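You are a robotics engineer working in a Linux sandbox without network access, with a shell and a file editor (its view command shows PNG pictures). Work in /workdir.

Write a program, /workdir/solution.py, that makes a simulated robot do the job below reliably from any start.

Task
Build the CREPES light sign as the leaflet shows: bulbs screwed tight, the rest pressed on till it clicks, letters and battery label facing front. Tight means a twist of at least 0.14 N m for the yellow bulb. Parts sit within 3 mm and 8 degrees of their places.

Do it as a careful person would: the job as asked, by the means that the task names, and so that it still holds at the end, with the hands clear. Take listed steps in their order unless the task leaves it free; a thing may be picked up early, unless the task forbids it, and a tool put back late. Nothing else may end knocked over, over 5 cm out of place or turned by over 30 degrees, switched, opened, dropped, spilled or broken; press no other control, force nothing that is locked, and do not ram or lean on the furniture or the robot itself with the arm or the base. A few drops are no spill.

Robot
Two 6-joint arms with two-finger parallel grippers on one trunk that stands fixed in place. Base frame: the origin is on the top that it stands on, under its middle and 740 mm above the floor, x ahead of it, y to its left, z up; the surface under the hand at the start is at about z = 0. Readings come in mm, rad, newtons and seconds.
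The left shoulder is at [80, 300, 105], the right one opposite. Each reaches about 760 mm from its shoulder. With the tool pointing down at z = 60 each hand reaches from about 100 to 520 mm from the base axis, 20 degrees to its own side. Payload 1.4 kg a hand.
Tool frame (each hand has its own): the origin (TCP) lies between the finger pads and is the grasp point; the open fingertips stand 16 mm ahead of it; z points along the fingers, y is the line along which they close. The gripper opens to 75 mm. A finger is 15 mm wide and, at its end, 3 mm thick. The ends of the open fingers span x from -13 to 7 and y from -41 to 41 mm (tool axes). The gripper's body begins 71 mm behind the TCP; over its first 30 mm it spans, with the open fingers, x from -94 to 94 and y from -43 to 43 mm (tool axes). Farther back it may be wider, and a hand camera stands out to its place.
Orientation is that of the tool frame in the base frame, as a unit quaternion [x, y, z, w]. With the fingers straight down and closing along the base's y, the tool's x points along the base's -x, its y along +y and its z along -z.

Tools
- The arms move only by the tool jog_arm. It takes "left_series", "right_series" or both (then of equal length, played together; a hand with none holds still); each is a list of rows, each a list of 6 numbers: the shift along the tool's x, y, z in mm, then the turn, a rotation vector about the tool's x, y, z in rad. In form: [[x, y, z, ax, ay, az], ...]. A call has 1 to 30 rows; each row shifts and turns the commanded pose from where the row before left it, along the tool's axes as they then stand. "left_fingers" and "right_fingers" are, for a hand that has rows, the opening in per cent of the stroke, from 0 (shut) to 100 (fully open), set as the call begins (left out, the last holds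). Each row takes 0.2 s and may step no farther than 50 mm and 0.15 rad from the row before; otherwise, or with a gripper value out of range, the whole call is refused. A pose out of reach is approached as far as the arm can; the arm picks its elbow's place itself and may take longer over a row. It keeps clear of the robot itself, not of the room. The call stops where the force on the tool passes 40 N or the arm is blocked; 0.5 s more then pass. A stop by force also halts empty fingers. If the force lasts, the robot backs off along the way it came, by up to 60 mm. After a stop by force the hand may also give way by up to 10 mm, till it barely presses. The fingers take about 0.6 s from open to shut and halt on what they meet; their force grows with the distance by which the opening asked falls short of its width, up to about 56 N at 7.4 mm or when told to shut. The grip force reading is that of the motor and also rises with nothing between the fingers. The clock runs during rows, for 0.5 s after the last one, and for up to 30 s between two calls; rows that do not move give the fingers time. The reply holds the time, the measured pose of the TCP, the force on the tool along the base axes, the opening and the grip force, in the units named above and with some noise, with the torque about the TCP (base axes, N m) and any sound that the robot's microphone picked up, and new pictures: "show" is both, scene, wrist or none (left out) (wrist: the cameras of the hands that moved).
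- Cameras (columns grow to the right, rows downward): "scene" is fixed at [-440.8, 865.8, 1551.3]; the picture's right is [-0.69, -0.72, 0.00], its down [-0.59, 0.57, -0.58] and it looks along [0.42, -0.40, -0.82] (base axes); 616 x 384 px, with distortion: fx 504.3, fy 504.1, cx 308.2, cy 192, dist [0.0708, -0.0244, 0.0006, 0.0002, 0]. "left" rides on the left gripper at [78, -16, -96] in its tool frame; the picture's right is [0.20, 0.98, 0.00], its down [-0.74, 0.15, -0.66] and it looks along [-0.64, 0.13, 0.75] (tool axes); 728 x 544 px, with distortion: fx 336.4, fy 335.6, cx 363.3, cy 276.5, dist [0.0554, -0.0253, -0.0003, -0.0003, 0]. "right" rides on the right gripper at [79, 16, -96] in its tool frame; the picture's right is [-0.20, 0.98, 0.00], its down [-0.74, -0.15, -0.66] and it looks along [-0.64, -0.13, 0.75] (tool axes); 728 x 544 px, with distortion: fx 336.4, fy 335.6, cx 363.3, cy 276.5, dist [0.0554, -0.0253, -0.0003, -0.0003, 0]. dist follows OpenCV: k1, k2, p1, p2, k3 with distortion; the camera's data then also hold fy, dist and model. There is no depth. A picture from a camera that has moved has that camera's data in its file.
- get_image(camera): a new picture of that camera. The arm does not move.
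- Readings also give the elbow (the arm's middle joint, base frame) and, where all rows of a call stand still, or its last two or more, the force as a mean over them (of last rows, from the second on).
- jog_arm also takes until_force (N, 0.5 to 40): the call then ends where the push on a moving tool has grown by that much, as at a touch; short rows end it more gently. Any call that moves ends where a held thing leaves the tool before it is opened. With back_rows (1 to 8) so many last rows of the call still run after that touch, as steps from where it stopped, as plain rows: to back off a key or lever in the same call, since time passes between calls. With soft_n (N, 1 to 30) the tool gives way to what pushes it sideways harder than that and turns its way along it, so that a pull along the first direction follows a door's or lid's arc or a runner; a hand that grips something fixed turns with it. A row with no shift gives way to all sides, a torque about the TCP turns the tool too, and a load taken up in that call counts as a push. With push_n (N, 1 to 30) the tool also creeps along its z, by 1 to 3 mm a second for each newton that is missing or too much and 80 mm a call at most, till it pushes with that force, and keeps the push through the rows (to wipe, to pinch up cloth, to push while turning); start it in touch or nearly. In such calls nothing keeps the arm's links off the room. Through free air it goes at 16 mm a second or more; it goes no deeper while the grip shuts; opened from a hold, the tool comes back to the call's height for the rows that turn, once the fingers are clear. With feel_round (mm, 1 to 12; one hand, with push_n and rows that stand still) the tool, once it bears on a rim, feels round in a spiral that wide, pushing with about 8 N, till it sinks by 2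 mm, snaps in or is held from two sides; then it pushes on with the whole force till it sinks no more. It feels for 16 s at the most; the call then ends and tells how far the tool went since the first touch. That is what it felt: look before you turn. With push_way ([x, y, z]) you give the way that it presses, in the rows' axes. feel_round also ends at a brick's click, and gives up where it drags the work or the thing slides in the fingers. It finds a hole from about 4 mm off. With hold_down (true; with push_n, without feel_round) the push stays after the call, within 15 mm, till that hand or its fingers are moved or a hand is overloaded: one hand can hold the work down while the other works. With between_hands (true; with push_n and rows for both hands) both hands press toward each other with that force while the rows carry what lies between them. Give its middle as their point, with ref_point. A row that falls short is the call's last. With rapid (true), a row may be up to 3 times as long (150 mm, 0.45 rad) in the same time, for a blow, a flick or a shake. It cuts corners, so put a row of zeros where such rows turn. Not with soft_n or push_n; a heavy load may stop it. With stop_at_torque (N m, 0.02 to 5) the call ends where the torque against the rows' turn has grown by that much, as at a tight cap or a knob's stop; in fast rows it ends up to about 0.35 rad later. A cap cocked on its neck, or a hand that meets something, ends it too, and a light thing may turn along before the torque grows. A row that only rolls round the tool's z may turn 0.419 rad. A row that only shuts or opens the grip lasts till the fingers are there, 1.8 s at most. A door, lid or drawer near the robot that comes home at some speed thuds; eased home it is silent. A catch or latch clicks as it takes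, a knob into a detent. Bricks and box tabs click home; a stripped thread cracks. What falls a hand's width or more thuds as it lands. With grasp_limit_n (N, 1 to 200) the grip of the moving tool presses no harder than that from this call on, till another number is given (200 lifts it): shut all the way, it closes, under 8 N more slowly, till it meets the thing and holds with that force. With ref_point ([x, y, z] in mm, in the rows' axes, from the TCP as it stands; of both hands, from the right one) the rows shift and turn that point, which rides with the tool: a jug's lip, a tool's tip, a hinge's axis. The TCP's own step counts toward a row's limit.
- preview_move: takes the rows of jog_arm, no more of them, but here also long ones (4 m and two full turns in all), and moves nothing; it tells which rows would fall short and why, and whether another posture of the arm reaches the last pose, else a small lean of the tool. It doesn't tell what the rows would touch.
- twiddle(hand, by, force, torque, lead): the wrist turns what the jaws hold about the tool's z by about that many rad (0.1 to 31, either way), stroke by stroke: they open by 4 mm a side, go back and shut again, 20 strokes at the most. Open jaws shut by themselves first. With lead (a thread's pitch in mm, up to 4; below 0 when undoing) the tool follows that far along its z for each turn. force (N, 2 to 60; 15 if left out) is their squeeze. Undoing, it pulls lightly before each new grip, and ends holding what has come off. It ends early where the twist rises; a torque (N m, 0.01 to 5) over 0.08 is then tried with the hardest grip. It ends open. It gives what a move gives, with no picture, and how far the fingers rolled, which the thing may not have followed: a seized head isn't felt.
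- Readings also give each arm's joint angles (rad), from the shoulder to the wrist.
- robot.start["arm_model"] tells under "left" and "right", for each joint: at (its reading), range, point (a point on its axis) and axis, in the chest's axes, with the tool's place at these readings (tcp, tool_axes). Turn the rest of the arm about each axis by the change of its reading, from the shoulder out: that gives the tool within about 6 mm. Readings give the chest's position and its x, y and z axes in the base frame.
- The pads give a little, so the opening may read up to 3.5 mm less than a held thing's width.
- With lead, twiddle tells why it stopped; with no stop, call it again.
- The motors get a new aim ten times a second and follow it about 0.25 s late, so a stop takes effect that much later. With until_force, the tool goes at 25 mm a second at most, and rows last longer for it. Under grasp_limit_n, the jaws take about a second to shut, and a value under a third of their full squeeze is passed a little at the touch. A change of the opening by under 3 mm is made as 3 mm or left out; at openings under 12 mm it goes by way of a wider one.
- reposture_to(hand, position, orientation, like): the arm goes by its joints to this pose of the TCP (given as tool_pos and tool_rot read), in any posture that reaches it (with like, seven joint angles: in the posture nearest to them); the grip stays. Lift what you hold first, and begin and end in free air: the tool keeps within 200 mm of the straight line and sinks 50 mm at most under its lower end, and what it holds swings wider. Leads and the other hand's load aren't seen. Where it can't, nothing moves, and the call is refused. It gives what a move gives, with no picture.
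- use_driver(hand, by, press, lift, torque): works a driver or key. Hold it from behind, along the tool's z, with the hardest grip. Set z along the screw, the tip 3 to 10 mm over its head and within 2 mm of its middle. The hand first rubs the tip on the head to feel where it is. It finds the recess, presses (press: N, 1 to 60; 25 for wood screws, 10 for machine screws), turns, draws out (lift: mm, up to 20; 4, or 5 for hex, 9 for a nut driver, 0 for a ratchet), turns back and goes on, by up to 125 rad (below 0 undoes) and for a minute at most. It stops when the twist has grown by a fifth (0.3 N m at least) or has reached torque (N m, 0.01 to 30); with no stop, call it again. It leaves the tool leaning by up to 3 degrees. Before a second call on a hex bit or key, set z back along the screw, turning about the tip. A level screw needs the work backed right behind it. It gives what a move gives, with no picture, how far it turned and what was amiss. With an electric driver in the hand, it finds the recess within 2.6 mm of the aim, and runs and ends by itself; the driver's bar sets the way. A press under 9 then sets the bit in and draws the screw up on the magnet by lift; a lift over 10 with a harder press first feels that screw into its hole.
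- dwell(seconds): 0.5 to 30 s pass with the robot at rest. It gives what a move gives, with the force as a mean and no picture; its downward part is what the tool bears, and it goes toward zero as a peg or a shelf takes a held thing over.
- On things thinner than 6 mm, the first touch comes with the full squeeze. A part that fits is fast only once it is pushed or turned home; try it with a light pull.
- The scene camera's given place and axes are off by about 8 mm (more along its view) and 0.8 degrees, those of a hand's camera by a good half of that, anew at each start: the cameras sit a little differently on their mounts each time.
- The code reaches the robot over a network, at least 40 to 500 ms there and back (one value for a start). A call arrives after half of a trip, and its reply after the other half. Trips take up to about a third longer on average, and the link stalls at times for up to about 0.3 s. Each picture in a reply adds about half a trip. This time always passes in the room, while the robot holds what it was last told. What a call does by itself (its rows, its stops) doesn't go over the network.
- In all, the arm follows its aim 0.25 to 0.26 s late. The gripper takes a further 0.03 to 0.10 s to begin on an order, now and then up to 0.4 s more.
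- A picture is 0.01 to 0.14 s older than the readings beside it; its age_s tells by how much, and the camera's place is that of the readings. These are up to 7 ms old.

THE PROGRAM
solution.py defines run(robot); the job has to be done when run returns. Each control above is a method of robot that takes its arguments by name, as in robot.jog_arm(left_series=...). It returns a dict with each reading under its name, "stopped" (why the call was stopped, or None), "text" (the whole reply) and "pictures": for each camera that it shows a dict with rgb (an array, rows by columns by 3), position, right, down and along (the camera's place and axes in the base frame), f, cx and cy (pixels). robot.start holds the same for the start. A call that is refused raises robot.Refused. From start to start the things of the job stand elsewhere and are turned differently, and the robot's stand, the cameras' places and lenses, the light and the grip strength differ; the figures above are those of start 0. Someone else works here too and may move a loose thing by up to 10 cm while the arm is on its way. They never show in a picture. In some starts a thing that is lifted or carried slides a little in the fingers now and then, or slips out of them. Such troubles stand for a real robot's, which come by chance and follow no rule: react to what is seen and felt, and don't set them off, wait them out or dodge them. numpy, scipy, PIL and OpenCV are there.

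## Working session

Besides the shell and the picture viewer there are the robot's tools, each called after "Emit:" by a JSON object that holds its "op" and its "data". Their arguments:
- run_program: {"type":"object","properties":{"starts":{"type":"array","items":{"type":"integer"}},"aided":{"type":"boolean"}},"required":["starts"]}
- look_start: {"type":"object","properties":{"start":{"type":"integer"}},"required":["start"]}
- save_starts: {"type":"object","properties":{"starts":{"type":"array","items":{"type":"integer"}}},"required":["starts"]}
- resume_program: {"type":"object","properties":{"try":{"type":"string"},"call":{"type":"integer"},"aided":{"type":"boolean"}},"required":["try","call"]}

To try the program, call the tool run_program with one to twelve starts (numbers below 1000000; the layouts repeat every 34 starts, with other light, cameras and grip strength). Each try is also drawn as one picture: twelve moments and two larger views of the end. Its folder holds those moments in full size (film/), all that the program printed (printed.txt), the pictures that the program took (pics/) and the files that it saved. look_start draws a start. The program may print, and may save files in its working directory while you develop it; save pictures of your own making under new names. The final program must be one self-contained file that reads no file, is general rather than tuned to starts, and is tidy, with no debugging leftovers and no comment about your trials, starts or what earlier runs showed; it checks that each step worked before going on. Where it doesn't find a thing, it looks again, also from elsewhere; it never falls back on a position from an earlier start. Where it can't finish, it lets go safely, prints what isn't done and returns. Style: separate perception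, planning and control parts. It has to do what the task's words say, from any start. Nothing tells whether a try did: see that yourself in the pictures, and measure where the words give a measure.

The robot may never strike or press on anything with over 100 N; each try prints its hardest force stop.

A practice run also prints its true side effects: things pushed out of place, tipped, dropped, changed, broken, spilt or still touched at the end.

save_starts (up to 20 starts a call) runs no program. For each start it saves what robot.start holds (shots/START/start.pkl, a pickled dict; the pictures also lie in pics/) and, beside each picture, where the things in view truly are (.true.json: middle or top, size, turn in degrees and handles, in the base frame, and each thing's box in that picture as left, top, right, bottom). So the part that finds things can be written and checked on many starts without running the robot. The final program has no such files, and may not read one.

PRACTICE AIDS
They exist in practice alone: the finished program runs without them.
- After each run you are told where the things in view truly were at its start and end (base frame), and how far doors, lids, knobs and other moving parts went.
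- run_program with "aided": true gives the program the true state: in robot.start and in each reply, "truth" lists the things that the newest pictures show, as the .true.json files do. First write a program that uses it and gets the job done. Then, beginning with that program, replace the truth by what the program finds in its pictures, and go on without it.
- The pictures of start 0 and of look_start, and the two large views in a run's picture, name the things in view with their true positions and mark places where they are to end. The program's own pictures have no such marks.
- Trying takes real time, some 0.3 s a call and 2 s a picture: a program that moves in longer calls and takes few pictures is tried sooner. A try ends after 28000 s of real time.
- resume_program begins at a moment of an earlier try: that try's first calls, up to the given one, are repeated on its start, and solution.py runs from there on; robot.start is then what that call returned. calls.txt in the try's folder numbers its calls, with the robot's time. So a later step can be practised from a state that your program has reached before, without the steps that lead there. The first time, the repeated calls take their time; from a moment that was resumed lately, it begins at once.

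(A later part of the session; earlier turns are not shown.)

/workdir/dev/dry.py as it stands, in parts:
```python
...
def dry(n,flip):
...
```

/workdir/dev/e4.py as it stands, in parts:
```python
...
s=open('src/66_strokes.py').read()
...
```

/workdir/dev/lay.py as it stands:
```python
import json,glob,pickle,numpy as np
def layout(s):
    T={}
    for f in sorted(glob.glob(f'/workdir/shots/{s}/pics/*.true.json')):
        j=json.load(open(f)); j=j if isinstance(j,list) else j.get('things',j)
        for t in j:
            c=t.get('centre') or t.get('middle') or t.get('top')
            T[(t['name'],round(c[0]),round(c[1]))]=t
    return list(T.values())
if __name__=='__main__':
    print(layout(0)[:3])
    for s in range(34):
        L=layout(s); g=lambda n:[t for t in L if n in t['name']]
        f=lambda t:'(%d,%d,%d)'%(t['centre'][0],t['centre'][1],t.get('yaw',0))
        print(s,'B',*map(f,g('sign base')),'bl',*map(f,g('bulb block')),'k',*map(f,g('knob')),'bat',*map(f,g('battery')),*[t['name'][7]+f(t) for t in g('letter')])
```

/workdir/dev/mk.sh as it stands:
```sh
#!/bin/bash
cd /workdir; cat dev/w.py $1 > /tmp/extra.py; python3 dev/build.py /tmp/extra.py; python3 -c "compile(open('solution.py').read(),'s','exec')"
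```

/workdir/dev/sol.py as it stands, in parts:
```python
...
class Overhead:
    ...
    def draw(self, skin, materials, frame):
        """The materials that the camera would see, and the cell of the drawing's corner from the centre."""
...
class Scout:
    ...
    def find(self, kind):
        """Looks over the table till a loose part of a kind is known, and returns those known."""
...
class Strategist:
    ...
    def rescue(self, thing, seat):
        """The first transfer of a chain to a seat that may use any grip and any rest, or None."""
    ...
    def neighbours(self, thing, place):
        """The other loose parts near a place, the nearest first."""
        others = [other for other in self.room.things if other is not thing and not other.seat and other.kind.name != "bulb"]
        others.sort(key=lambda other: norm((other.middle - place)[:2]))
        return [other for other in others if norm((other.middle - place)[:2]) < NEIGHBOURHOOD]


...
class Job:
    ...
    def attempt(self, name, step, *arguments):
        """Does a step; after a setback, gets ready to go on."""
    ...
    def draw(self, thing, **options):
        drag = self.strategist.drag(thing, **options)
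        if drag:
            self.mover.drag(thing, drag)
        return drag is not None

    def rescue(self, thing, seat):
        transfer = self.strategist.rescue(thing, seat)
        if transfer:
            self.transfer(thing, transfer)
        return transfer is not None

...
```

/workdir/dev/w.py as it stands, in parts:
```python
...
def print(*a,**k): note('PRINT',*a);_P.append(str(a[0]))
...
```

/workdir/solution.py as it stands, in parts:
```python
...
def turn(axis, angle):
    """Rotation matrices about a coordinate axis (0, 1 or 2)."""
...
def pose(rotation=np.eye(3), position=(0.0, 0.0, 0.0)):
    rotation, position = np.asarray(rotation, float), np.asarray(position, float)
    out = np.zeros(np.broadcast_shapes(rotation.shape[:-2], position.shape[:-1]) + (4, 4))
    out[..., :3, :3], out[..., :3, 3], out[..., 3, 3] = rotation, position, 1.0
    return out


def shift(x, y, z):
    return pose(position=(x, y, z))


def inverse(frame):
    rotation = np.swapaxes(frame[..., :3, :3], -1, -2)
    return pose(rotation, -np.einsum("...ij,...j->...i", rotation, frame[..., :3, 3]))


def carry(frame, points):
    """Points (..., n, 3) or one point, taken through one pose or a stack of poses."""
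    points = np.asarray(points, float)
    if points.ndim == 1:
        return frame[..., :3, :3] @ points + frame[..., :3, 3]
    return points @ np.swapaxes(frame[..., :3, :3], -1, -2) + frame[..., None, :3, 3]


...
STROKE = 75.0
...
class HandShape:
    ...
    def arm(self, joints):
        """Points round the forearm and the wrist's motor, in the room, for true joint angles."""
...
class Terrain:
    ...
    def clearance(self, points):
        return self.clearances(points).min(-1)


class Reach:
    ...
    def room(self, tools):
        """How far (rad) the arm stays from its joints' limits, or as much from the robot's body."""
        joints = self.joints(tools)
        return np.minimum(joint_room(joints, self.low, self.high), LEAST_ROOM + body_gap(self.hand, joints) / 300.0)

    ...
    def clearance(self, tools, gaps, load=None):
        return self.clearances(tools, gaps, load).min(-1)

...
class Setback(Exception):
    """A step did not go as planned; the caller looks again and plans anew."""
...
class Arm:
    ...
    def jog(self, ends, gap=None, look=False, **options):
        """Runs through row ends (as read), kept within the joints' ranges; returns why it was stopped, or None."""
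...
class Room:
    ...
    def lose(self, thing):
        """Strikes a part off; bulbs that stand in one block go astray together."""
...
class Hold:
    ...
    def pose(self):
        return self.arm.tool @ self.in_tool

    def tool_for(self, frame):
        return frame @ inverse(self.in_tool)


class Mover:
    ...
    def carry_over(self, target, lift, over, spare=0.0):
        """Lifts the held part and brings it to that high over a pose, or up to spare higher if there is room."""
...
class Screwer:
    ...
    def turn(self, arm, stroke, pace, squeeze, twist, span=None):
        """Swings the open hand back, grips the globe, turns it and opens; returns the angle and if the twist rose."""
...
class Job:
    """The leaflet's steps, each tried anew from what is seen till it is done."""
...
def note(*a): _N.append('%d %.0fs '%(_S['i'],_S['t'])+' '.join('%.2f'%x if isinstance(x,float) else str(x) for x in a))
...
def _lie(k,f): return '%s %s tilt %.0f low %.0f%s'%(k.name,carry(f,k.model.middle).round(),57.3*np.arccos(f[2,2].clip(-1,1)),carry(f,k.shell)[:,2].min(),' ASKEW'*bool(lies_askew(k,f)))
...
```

```bash
cd /workdir; cat src/78_room.py src/81_scout.py
```

```text
# ----------------------------------------------------------------------------------------------
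# Perception: what is known of the table
# ----------------------------------------------------------------------------------------------

LEVELS, TALLEST, WALL = (0, 45, 70, 100, 135, 175, 220), 275, 900
ZONE_MARGIN = 120.0
# How many cells of the map the arms keep from what is not known: as a rule, and where there is no other way.
USUAL_BERTH, LEAST_BERTH = 7, 2


class Room:
    """The parts, the sign's base, and a bound on the height of all else; places not seen count as taken."""

    def __init__(self, calibration, base):
        self.calibration, self.base, self.base_skin = calibration, base, base.skin(2)
        self.things, self.lost, self.fallen, self.seats, self.berth = [], [], [], seats(), USUAL_BERTH
        self.landmarks = [np.array([x, side * y]) for side in (-1, 1) for x, y in ((-60, 360), (260, 420), (420, 300))]
        self.fixtures, self.accounted = np.zeros((2,) + MAP_SHAPE, np.int16)
        for x, y, radius, top in ((0, 0, 52, 260), (ARM_FOOT[0], ARM_FOOT[1], 56, 150), (ARM_FOOT[0], -ARM_FOOT[1], 56, 150)):
            stamp_column(self.fixtures, x, y, radius, top)
        for y in np.linspace(-1.1, 1.1, 21) * ARM_FOOT[1]:
            stamp_column(self.accounted, 0, y, 150, TALLEST)
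        plate = np.mgrid[-38:39:2, -102:103:2, -100:-99].reshape(3, -1).T
        stamp_points(self.fixtures, np.vstack([plate + ARM_FOOT * [1, side, 1] for side in (-1, 1)]))
        self.forget_space()

    def forget_space(self):
        self.ceiling = np.full(np.divide(MAP_SHAPE, 2).astype(int), TALLEST, np.int16)

    def carve(self, picture, floor):
        """Lowers the bound wherever a picture looks through empty space, for each pixel down to its floor."""
        for level in LEVELS:
            cells = np.argwhere(self.ceiling > level)
            points = np.c_[MAP_CORNER + 2 * MAP_CELL * (cells + 0.5), np.full(len(cells), level)]
            pixels = picture.pixels_of(points)
            through = picture.shows(pixels) & (unit(picture.camera[:3, 3] - points)[:, 2] > 0.38)
            through[through] = floor[tuple(pixels[through, ::-1].round().astype(int).T)] <= level
            self.ceiling[tuple(cells[through].T)] = level

    def unexplained(self):
        """The bound on heights, but for what the base, the parts and the robot account for."""
        accounted, ceiling = self.accounted.copy(), self.ceiling.repeat(2, 0).repeat(2, 1)
        if self.calibration.sightings:
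            outline = np.int32(map_cells(carry(self.calibration.base, self.base.corners * [1.1, 1.3, 0]))[::-1]).T.copy()
            cv2.fillConvexPoly(accounted, cv2.convexHull(outline), 100)
        return ceiling * (ceiling > np.maximum(accounted, self.accounted))

    def lacks(self, kind):
        return KIT_COUNTS[kind.name] - sum(thing.kind is kind for thing in self.things)

    def loose(self, kind):
        return [thing for thing in self.things if thing.kind is kind and not thing.seated]

    def empty_seats(self, kind):
        return [seat for seat in self.seats if seat.kind == kind.name and all(thing.seat is not seat for thing in self.things)]

    def follow_base(self):
        """Moves the parts that stand on the base along with it."""
        for thing in self.things:
            if thing.seat:
                thing.pose = self.calibration.base @ thing.seat.frame @ shift(0, 0, (thing.pose - thing.seat.frame)[2, 3])

    def is_taken(self, place):
        """Whether the base or a known part covers a place on the table."""
        skins = [carry(self.calibration.base, self.base_skin)] + [carry(thing.pose, thing.kind.skin) for thing in self.things]
        return any(norm((skin - place)[:, :2], axis=1).min() < 12.0 for skin in skins)

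    def enter(self, thing):
        self.things.append(thing)
        self.landmarks.append(thing.middle[:2])
        stamp_column(self.accounted, *thing.middle[:2], 25 + 0.5 * np.ptp(carry(thing.pose, thing.kind.shell)[:, :2], 0).max(), 100)
        self.lost = [other for other in self.lost if self.lacks(other.kind)]
        self.fallen = list(filter(self.lacks, self.fallen))
        if thing.kind.name == "bulb" and thing.upright and not thing.seat:
            stamp_column(self.fixtures, *thing.middle[:2], 54, BLOCK_TOP + 1)

    def lose(self, thing):
        """Strikes a part off; bulbs that stand in one block go astray together."""
        in_block = [other for other in self.loose(thing.kind) if thing.kind.name == "bulb" and other.seat is None
                    and abs(other.pose[2, 3] - BLOCK_FLOOR) < 8]
        for other in in_block if thing in in_block else [thing]:
            self.things.remove(other)
            self.lost.append(other)
        if thing.dropped and thing.kind not in self.fallen:
            self.fallen.append(thing.kind)

    def unsettle(self, moved):
        """Casts doubt on the fallen parts that may lean on one that is about to be moved."""
        for thing in self.things:
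            if thing is not moved and thing.dropped and norm(thing.middle - moved.middle) < 100.0:
                thing.doubtful = thing.bottom > 8.0 or lies_askew(thing.kind, thing.pose)

    def rename(self, thing, kind):
        """Settles which letter a part is; the least credible one of that kind takes over its former name."""
        namesakes = [other for other in self.loose(kind) if other.credit < np.inf]
        if kind is not thing.kind and not self.lacks(kind):
            if not namesakes:
                return
            min(namesakes, key=lambda other: other.credit).kind = thing.kind
        thing.kind, thing.credit = kind, np.inf

    def zone(self, margin):
        """The part of the room round the robot and the kit; walls may stand beyond it."""
        places = list(self.landmarks)
        if self.calibration.sightings:
            places += list(carry(self.calibration.base, self.base.corners)[:, :2])
        hull = cv2.convexHull(np.int32(map_cells(np.array(places))[::-1]).T.copy())
        zone = cv2.fillConvexPoly(np.zeros(MAP_SHAPE, np.uint8), hull, 1)
        return cv2.polylines(zone, [hull], True, 1, int(2 * margin / MAP_CELL)) > 0

    def heights(self, without=(), coming=()):
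        """The map of heights without some parts, and with others that are yet to come."""
        others = self.unexplained()
        others = cv2.dilate(cv2.morphologyEx(others * (others > LEVELS[1]), cv2.MORPH_OPEN, disc(3)), disc(self.berth))
        heights = np.where(self.zone(ZONE_MARGIN), np.maximum(others, self.fixtures), np.int16(WALL))
        if self.calibration.sightings:
            stamp_points(heights, carry(self.calibration.base, self.base_skin))
        for thing in [*self.things, *coming]:
            if thing not in without:
                stamp_points(heights, carry(thing.pose, thing.kind.skin))
        for thing in self.lost:
            stamp_column(heights, *thing.middle[:2], 140, 90 if thing.upright else 40)
        return heights

    def free_spots(self, thing):
        """Places on the bare table with their distance from anything else: the roomiest, and the nearest to both arms."""
        bare = cv2.morphologyEx(np.uint8(self.unexplained() == 0), cv2.MORPH_CLOSE, disc(4))
        free = (self.heights([thing]) == 0) & (bare > 0)
        places = np.mgrid[160:640:20, -580:581:20].reshape(2, -1).T.astype(float)
        width = ndimage.distance_transform_edt(free)[map_cells(places)] * MAP_CELL
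        radius = foot_distance(places)
        usable = (width > (36 if thing.kind.round else 48)) & (radius > 190) & (radius < 570) & self.zone(30.0)[map_cells(places)]
        shared = np.minimum(width, 70) - norm(np.abs(places) - ARM_FOOT[:2] * [1, -1], axis=1)
        spots = []
        for merit, count, spacing in ((np.minimum(width, 130), 24, 70), (shared, 8, 35)):
            left = usable.copy()
            for _ in range(count):
                if left.any():
                    best = np.flatnonzero(left)[merit[left].argmax()]
                    spots.append((places[best], width[best]))
                    left &= norm(places - places[best], axis=1) >= spacing
        return spots
# ----------------------------------------------------------------------------------------------
# Control: looking round
# ----------------------------------------------------------------------------------------------

LEAST_CREDIT = 0.22


def table_points(centre, radius, spacing):
    points = np.mgrid[70:830:spacing, -640:641:spacing, 15:16].reshape(3, -1).T.astype(float)
    return points[(foot_distance(points) < 760) & (np.linalg.norm((points - centre)[:, :2], axis=1) < radius)]


class Scout:
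    """Takes the cameras to where they can see the table, the base and the parts."""

    def __init__(self, mover, random):
        self.mover, self.rig, self.eyes, self.room = mover, mover.rig, mover.eyes, mover.room
        self.table, self.clues = Wish(table_points(np.zeros(3), np.inf, 50), 420.0), []
        for arm in self.rig.arms.values():
            self.eyes.find_mount(arm)
        self.finders = {hand: ViewFinder(hand, arm.mount, random) for hand, arm in self.rig.arms.items()}

    def look(self, wish, hands=HANDS):
        """A list with the picture from the best view that can be reached, or an empty one."""
        hands = [hand for hand in hands if not self.mover.hold or self.mover.hold.arm.hand != hand]
        views = [view for hand in hands for view in
                 self.finders[hand].ranked(self.mover.reach(self.rig.arms[hand]), self.rig.arms[hand].joints, wish)]
        for _, hand, joints in sorted(views, key=lambda view: -view[0]):
            wish.tried.append((hand, joints))
            try:
                self.mover.travel(self.mover.working_arm(hand), joints, STROKE)
            except Setback:
                continue
            if self.rig.arms[hand].mount_support < 0.7:
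                self.eyes.find_mount(self.rig.arms[hand])
            picture = self.eyes.picture(self.rig.arms[hand])
            shown = wish.quality(picture.camera[None])[0] * picture.shows(picture.pixels_of(wish.points))
            wish.weights = wish.weights * (1 - 0.8 * shown)
            return [picture]
        return []

    def survey(self):
        """Finds the base, calibrates both arms on it, and maps the parts and the obstacles."""
        pictures = []
        for arm in self.rig.arms.values():
            self.room.landmarks.append(0.93 * arm.tool[:2, 3])
            self.mover.rise(arm, TALLEST + 50)
        for hand in HANDS[:1] * 4 + HANDS[1:] * 4:
            pictures += self.look(self.table, [hand])
        self._discover_base(pictures)
        for hand in reversed(HANDS):
            pictures += self._calibrate(hand, 380.0, 2)
        self._map(pictures, {})
        for hand in HANDS:
            pictures += self._calibrate(hand, 230.0, max(self._sightings(hand) + 2, 4))
        self._map(pictures, self._study(pictures))
        for _ in range(5):
            if any(map(self.room.lacks, self.eyes.kinds.values())):
                self.search(self.table)

    def _sightings(self, hand):
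        return sum(sighting.hand == hand for sighting in self.rig.calibration.sightings)

    def _sight_base(self, pictures):
        for picture in sorted(pictures, key=lambda picture: -np.sum(picture.looks[BLUE] > 128)):
            fit = self.eyes.search_base(self.eyes.placed(picture))
            if fit:
                self.eyes.learn(picture, fit)

    def _discover_base(self, pictures):
        """Looks at the bluest place so far, and now and then elsewhere, till the base is made out; adds to pictures."""
        new, tried = pictures, []
        for count in range(16):
            self._sight_base(new)
            if self.rig.calibration.sightings:
                self._sight_base([picture for picture in pictures if picture not in new])
                return
            centre, area = max(map(self.eyes.largest_blue, pictures), key=lambda flat: flat[1], default=(None, 0.0))
            new = self.look(Wish(table_points(centre, 260.0, 40), 400.0, tried=tried) if area and count % 4 < 3 else self.table)
            pictures += new
        raise Setback("the sign's base was not found")

    def _base_wish(self, distance):
        places = np.array(list(product((-250, -195, -70, 70, 195, 250), (-40, 45), [45])), float)
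        return Wish(carry(self.rig.calibration.base, places), distance)

    def find_base(self):
        """Finds the base anew when it is not where it was."""
        wish = self._base_wish(380.0)
        for picture in (picture for _ in range(5) for picture in self.look(wish)):
            fit, wish.weights = self.eyes.search_base(picture, [thing for thing in self.room.things if thing.seat]), 1.0
            if fit:
                distance, angle = apart(self.rig.calibration.base, picture.camera @ fit.seen_from)
                if distance > 7.0 or angle > 0.04:
                    self.rig.calibration.release_base()
                self.eyes.learn(picture, fit)
                self.room.follow_base()
                return

    def _calibrate(self, hand, distance, count):
        """Views the base till a hand has sighted it so many times."""
        wish, pictures = self._base_wish(distance), []
        while self._sightings(hand) < count and len(pictures) < 4:
            wish.weights = 1.0
            new = self.look(wish, [hand])
            if not new:
                break
            self._sight_base(new)
            pictures += new
        return pictures

    def _map(self, pictures, finds, afresh=True):
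        if afresh:
            self.room.forget_space()
        for picture in pictures:
            if self._sightings(picture.arm.hand):
                self.room.carve(self.eyes.placed(picture), self.eyes.empty_above(picture, finds.get(picture, [])))

    def _study(self, pictures, any_rest=False):
        """Enters the lacking parts that pictures agree on; returns what each picture showed of them."""
        rests = []
        for kind in filter(self.room.lacks, self.eyes.kinds.values()):
            lost = [thing for thing in self.room.lost if thing.kind is kind]
            usual = [nearest_rest(kind, thing.pose)[0] for thing in lost] or kind.rests[:1]
            anyhow = any_rest or kind in self.room.fallen
            odds = [(rest, 1.0 if any(rest is other for other in usual) else 0.8 * anyhow) for rest in kind.rests]
            rests += [(kind, rest, likely) for rest, likely in odds if likely]
        for picture in pictures:
            for thing in self.eyes.search_parts(self.eyes.placed(picture), self.room.things, rests, self.room.fallen):
                clue = next((clue for clue in self.clues if clue.is_about(thing)), None)
                if clue:
                    clue.finds.append((picture, thing))
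                else:
                    self.clues.append(Clue([(picture, thing)]))
        finds = {}
        for vote, clue, kind in self._votes():
            if vote > LEAST_CREDIT and clue in self.clues and self.room.lacks(kind):
                self.clues.remove(clue)
                best = clue.best(kind)
                if not lies_askew(kind, best.pose):
                    best.pose = at_height(best.pose, nearest_rest(kind, best.pose)[0])
                best.credit, best.dropped = vote, kind in self.room.fallen
                if self._settle(best) if best.dropped else kind.colour != PALE or not self.room.is_taken(best.middle):
                    self.room.enter(best)
                    for picture, thing in clue.finds:
                        finds.setdefault(picture, []).append(thing)
        return finds

    def _settle(self, thing):
        """Makes out from two sides how a fallen part lies; returns whether it is there indeed."""
        wish, pictures = Wish(carry(thing.pose, thing.kind.model.corners), 240.0), []
        for _ in range(2):
            wish.weights = 1.0
            pictures += self.look(wish)
        frame = self.eyes.find_fallen(pictures, thing, self.room.things) if pictures else thing.pose
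        if frame is not None:
            thing.pose = frame
        return frame is not None

    def _votes(self):
        """(vote, clue, kind) for the lacking parts; pale ones come last, since glare on the others looks like them."""
        votes = [(clue.vote(kind), clue, kind) for clue in self.clues for kind in filter(self.room.lacks, self.eyes.kinds.values())]
        return sorted((vote for vote in votes if vote[0] > 0), key=lambda vote: (vote[2].colour == PALE, -vote[0]))

    def _study_seats(self, picture):
        """Enters the parts that have gone astray and stand on a seat of theirs."""
        for thing in self.room.lost:
            for seat in self.room.empty_seats(thing.kind):
                place = self.rig.calibration.base @ seat.frame
                if self.room.lacks(thing.kind) and norm((thing.middle - place[:3, 3])[:2]) < 130.0:
                    height = self.eyes.find_on_seat(picture, thing.kind, seat, place)
                    if height is not None:
                        self.room.enter(Thing(thing.kind, place @ shift(0, 0, height), seat=seat))

    def look_round(self, wish, any_rest=False):
        """Takes one more view and enters what it shows of lacking parts and of free space."""
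        pictures = self.look(wish)
        for picture in pictures:
            self._study_seats(picture)
        finds = self._study(pictures, any_rest)
        for picture in pictures:
            known = [thing for thing in self.room.things if not thing.seated and self.eyes.confirms(picture, thing)]
            self._map([picture], {picture: finds.get(picture, []) + known}, afresh=False)

    def explore(self, place, tried):
        """Takes a new view of what has not yet been seen free round a place; returns whether there was any such."""
        points = table_points(place, 200.0, 20)
        unseen = self.room.unexplained()[map_cells(points)] > LEVELS[1]
        if unseen.any():
            self.look_round(Wish(points[unseen], 300.0, tried=tried))
        return unseen.any()

    def search(self, wish, any_rest=False):
        """Follows up the best clue to a lacking part; with none, or in vain, looks as wished."""
        known = len(self.room.things)
        for _, clue, kind in [vote for vote in self._votes() if len(vote[1].views) < 2][:1]:
            self.look_round(Wish(carry(clue.best(kind).pose, kind.model.corners), 250.0, tried=clue.views), any_rest)
        if len(self.room.things) == known:
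            self.look_round(wish, any_rest)

    def find_lost(self):
        """Looks for the parts that have gone astray, round where they last were."""
        for thing in [thing for thing in self.room.things if thing.doubtful]:
            self.room.lose(thing)
        while self.room.lost:
            thing, self.clues = self.room.lost[0], []
            for arm in self.rig.arms.values():
                self.mover.rise(arm, 125.0)
            near, far = (Wish(table_points(thing.middle, radius, radius / 5), 1.1 * radius + 130) for radius in (130, 260))
            for count, wish in enumerate([near] * 3 + [far] * 3):
                if thing in self.room.lost:
                    self.search(wish, any_rest=count > 0)
            self.room.lost = [other for other in self.room.lost if other.kind is not thing.kind]

    def find(self, kind):
        """Looks over the table till a loose part of a kind is known, and returns those known."""
        self.find_lost()
        for count in range(12):
            if self.room.loose(kind):
                break
            self.search(self.table, any_rest=count % 3 == 2)
        return self.room.loose(kind)

    def read_label(self, thing):
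        """Looks at the battery till its label tells its front and top; else the label is on the side not seen."""
        for side in (-1, -1, 1, 1) if thing.upright else (-1, -1):
            face = carry(thing.pose, list(product((-15, 15), [14 * side], (10, 40, 70))))
            if not thing.oriented:
                wish = Wish(face, 210.0, side * thing.pose[:3, 1], tried=thing.views)
                for picture in self.look(wish):
                    fit, frame = self.eyes.find_nearby(picture, thing.kind, thing.pose)
                    labelled = self.eyes.read_label(picture, frame if fit.support > 0.4 else thing.pose)
                    if labelled is not None:
                        sunk = (thing.middle - carry(labelled, thing.kind.model.middle))[2]
                        thing.pose, thing.oriented = shift(0, 0, sunk) @ labelled, True
        if not thing.oriented and label_shows(thing.pose):
            thing.pose = thing.pose @ pose(turn(2, np.pi))
```

```bash
cd /workdir; cat /tmp/d1.txt /tmp/d2.txt | cut -c1-60; pgrep -fa dry.py; grep -l Traceback runs/01[4-8]_*/notes.txt; cat > dev/v_drop2.py <<'E'
def variant(robot):
    global CAP,MOSTP,MOST_MOVES
    CAP,MOSTP,MOST_MOVES=1350,60,12
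    rnd=np.random.default_rng(int(robot.start['left_tool_pos'][0]*10));done=set();old=Job.deliver;oldfill=Job.fill;cur={}
    def fill(s,seat):
        if len(seat.kind)==1: cur['seat']=seat;oldfill(s,seat)
    def deliver(s,station,target,lift):
        h=s.mover.hold;seat=cur.get('seat')
        if lift and seat and seat.kind==h.thing.kind.name and seat not in done and rnd.random()<.6:
            reach=s.mover.reach(h.arm,h.thing);B=s.rig.calibration.base
            others=[t for t in s.room.things if t is not h.thing and not t.seat and t.kind.name!='bulb']
            mode=rnd.random()<.55 and others
            for k in range(600):
                if mode:
                    o=others[rnd.integers(len(others))];a=rnd.uniform(0,6.28);p=o.middle+rnd.uniform(15,50)*np.array([np.cos(a),np.sin(a),0]);low=o.top+rnd.uniform(15,70)
                else:
                    p=carry(B,[rnd.uniform(-215,215),rnd.choice([-1,1])*rnd.uniform(65,115),0]);low=rnd.uniform(70,140)
                f=pose(turn(2,rnd.uniform(-1,1))@(target if k%2 else h.pose)[:3,:3]);P=carry(f,h.thing.kind.shell)
                f=shift(*(p-P.mean(0))[:2],low-P[:,2].min())@f;t=h.tool_for(f)
                if reach.room(t)>.05 and reach.clearance(t,STROKE,carry(h.in_tool,h.thing.kind.shell))>12:
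                    done.add(seat);s.mover.carry_over(f,lift,0.);h.arm.jog([h.arm.aim]*5,STROKE,look=True)
                    note('LET FALL',_lie(h.thing.kind,h.pose),'on '+o.kind.name if mode else 'on base %s'%carry(inverse(B),p).round())
                    h.thing.pose,h.thing.dropped,s.mover.hold=h.pose,True,None;s.room.lose(h.thing);raise Setback('let fall')
        old(s,station,target,lift)
    Job.deliver,Job.fill=deliver,fill
E
dev/mk.sh dev/v_drop2.py; wc solution.py
```

```text
10 OK 966s 339c 86p cpu101  bu:r0 bu:r0 bu:r0 bu:r7 kn:r0 ba
14 OK 1091s 377c 95p cpu162 ~k17/160~R11/300 bu:r32 bu:r15 b
2 OK 1109s 378c 97p cpu202 +Pl~E68/100~E51/120 bu:l32 bu:l48
1 OK 1153s 393c 99p cpu227 ~k28/100~P5/60~E34/60 bu:r24 bu:r
22 OK 1092s 370c 98p cpu143 ~k45/99~P11/80~R51/119 bu:r24 bu
  3412  20339 183277 solution.py
```

```bash
cd /workdir/dev; cat > t45.py <<'E'
import sys;sys.argv=['x','-v']
import dry
from dry import *
old=Job.fill
def fill(s,seat):
    if seat.kind in ('C','battery'):
        t=s.scout.find(s.kinds[seat.kind])[0];t0=time.process_time();r=s.rescue(t,seat);builtins.print('rescue',r,time.process_time()-t0)
        t.dropped=True;t.doubtful=True
        n=s.strategist.neighbours(t,t.middle);builtins.print('aside',n and s.draw(n[0],away_from=t.middle))
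        s.attempt('x',s.make_reachable,t,seat)
        old(s,seat)
Job.fill=fill;Job.look_ahead=lambda s:None
dry(int(3),0)
E
timeout 500 python3 t45.py 2>&1 | cut -c1-150 | tail -40
```

```text
rescue False 5.098200938
aside []
 100 drag battery right [ 685. -337.   15.] [-100. -125.    0.] 57
 118 look round 1
 120 look round 1
 120 take knob right [ 504. -515.   10.] 0 -> [ 240. -420.    0.] 0 up
 138 drag battery right [ 585. -462.   15.] [-36. -93.   0.] 22
 149 drag battery right [ 549. -555.   15.] [-54.  25.   0.] 22
 157 take battery right [ 495. -530.   15.] 10 -> [213.  13.  15.] 10 lying
 178 take battery left [240.  40.  15.] 34 -> [180.  20.   1.] 55 up
 212 take battery right [180.  20.  38.] 0 -> [ 209. -182.   30.] 0 up
 237 take C left [590. 386.  13.] 5 -> [209. -51.  16.] 5 lying
rescue True 15.826799405000003
aside []
 267 look round 1
 267 take C left [240. -20.  13.] 34 -> [200.   0.   0.] 59 up
 292 take C right [200.  -0.  43.] 35 -> [517. -27.  62.] 35 up
3 FAIL ['bulb 1', 'bulb 2', 'bulb 3', 'bulb 4', 'knob', 'letter 2 (R)', 'letter 3 (E)', 'letter 4 (P)', 'letter 5 (E)', 'letter 6 (S)'] 323s 82c 29p c
```

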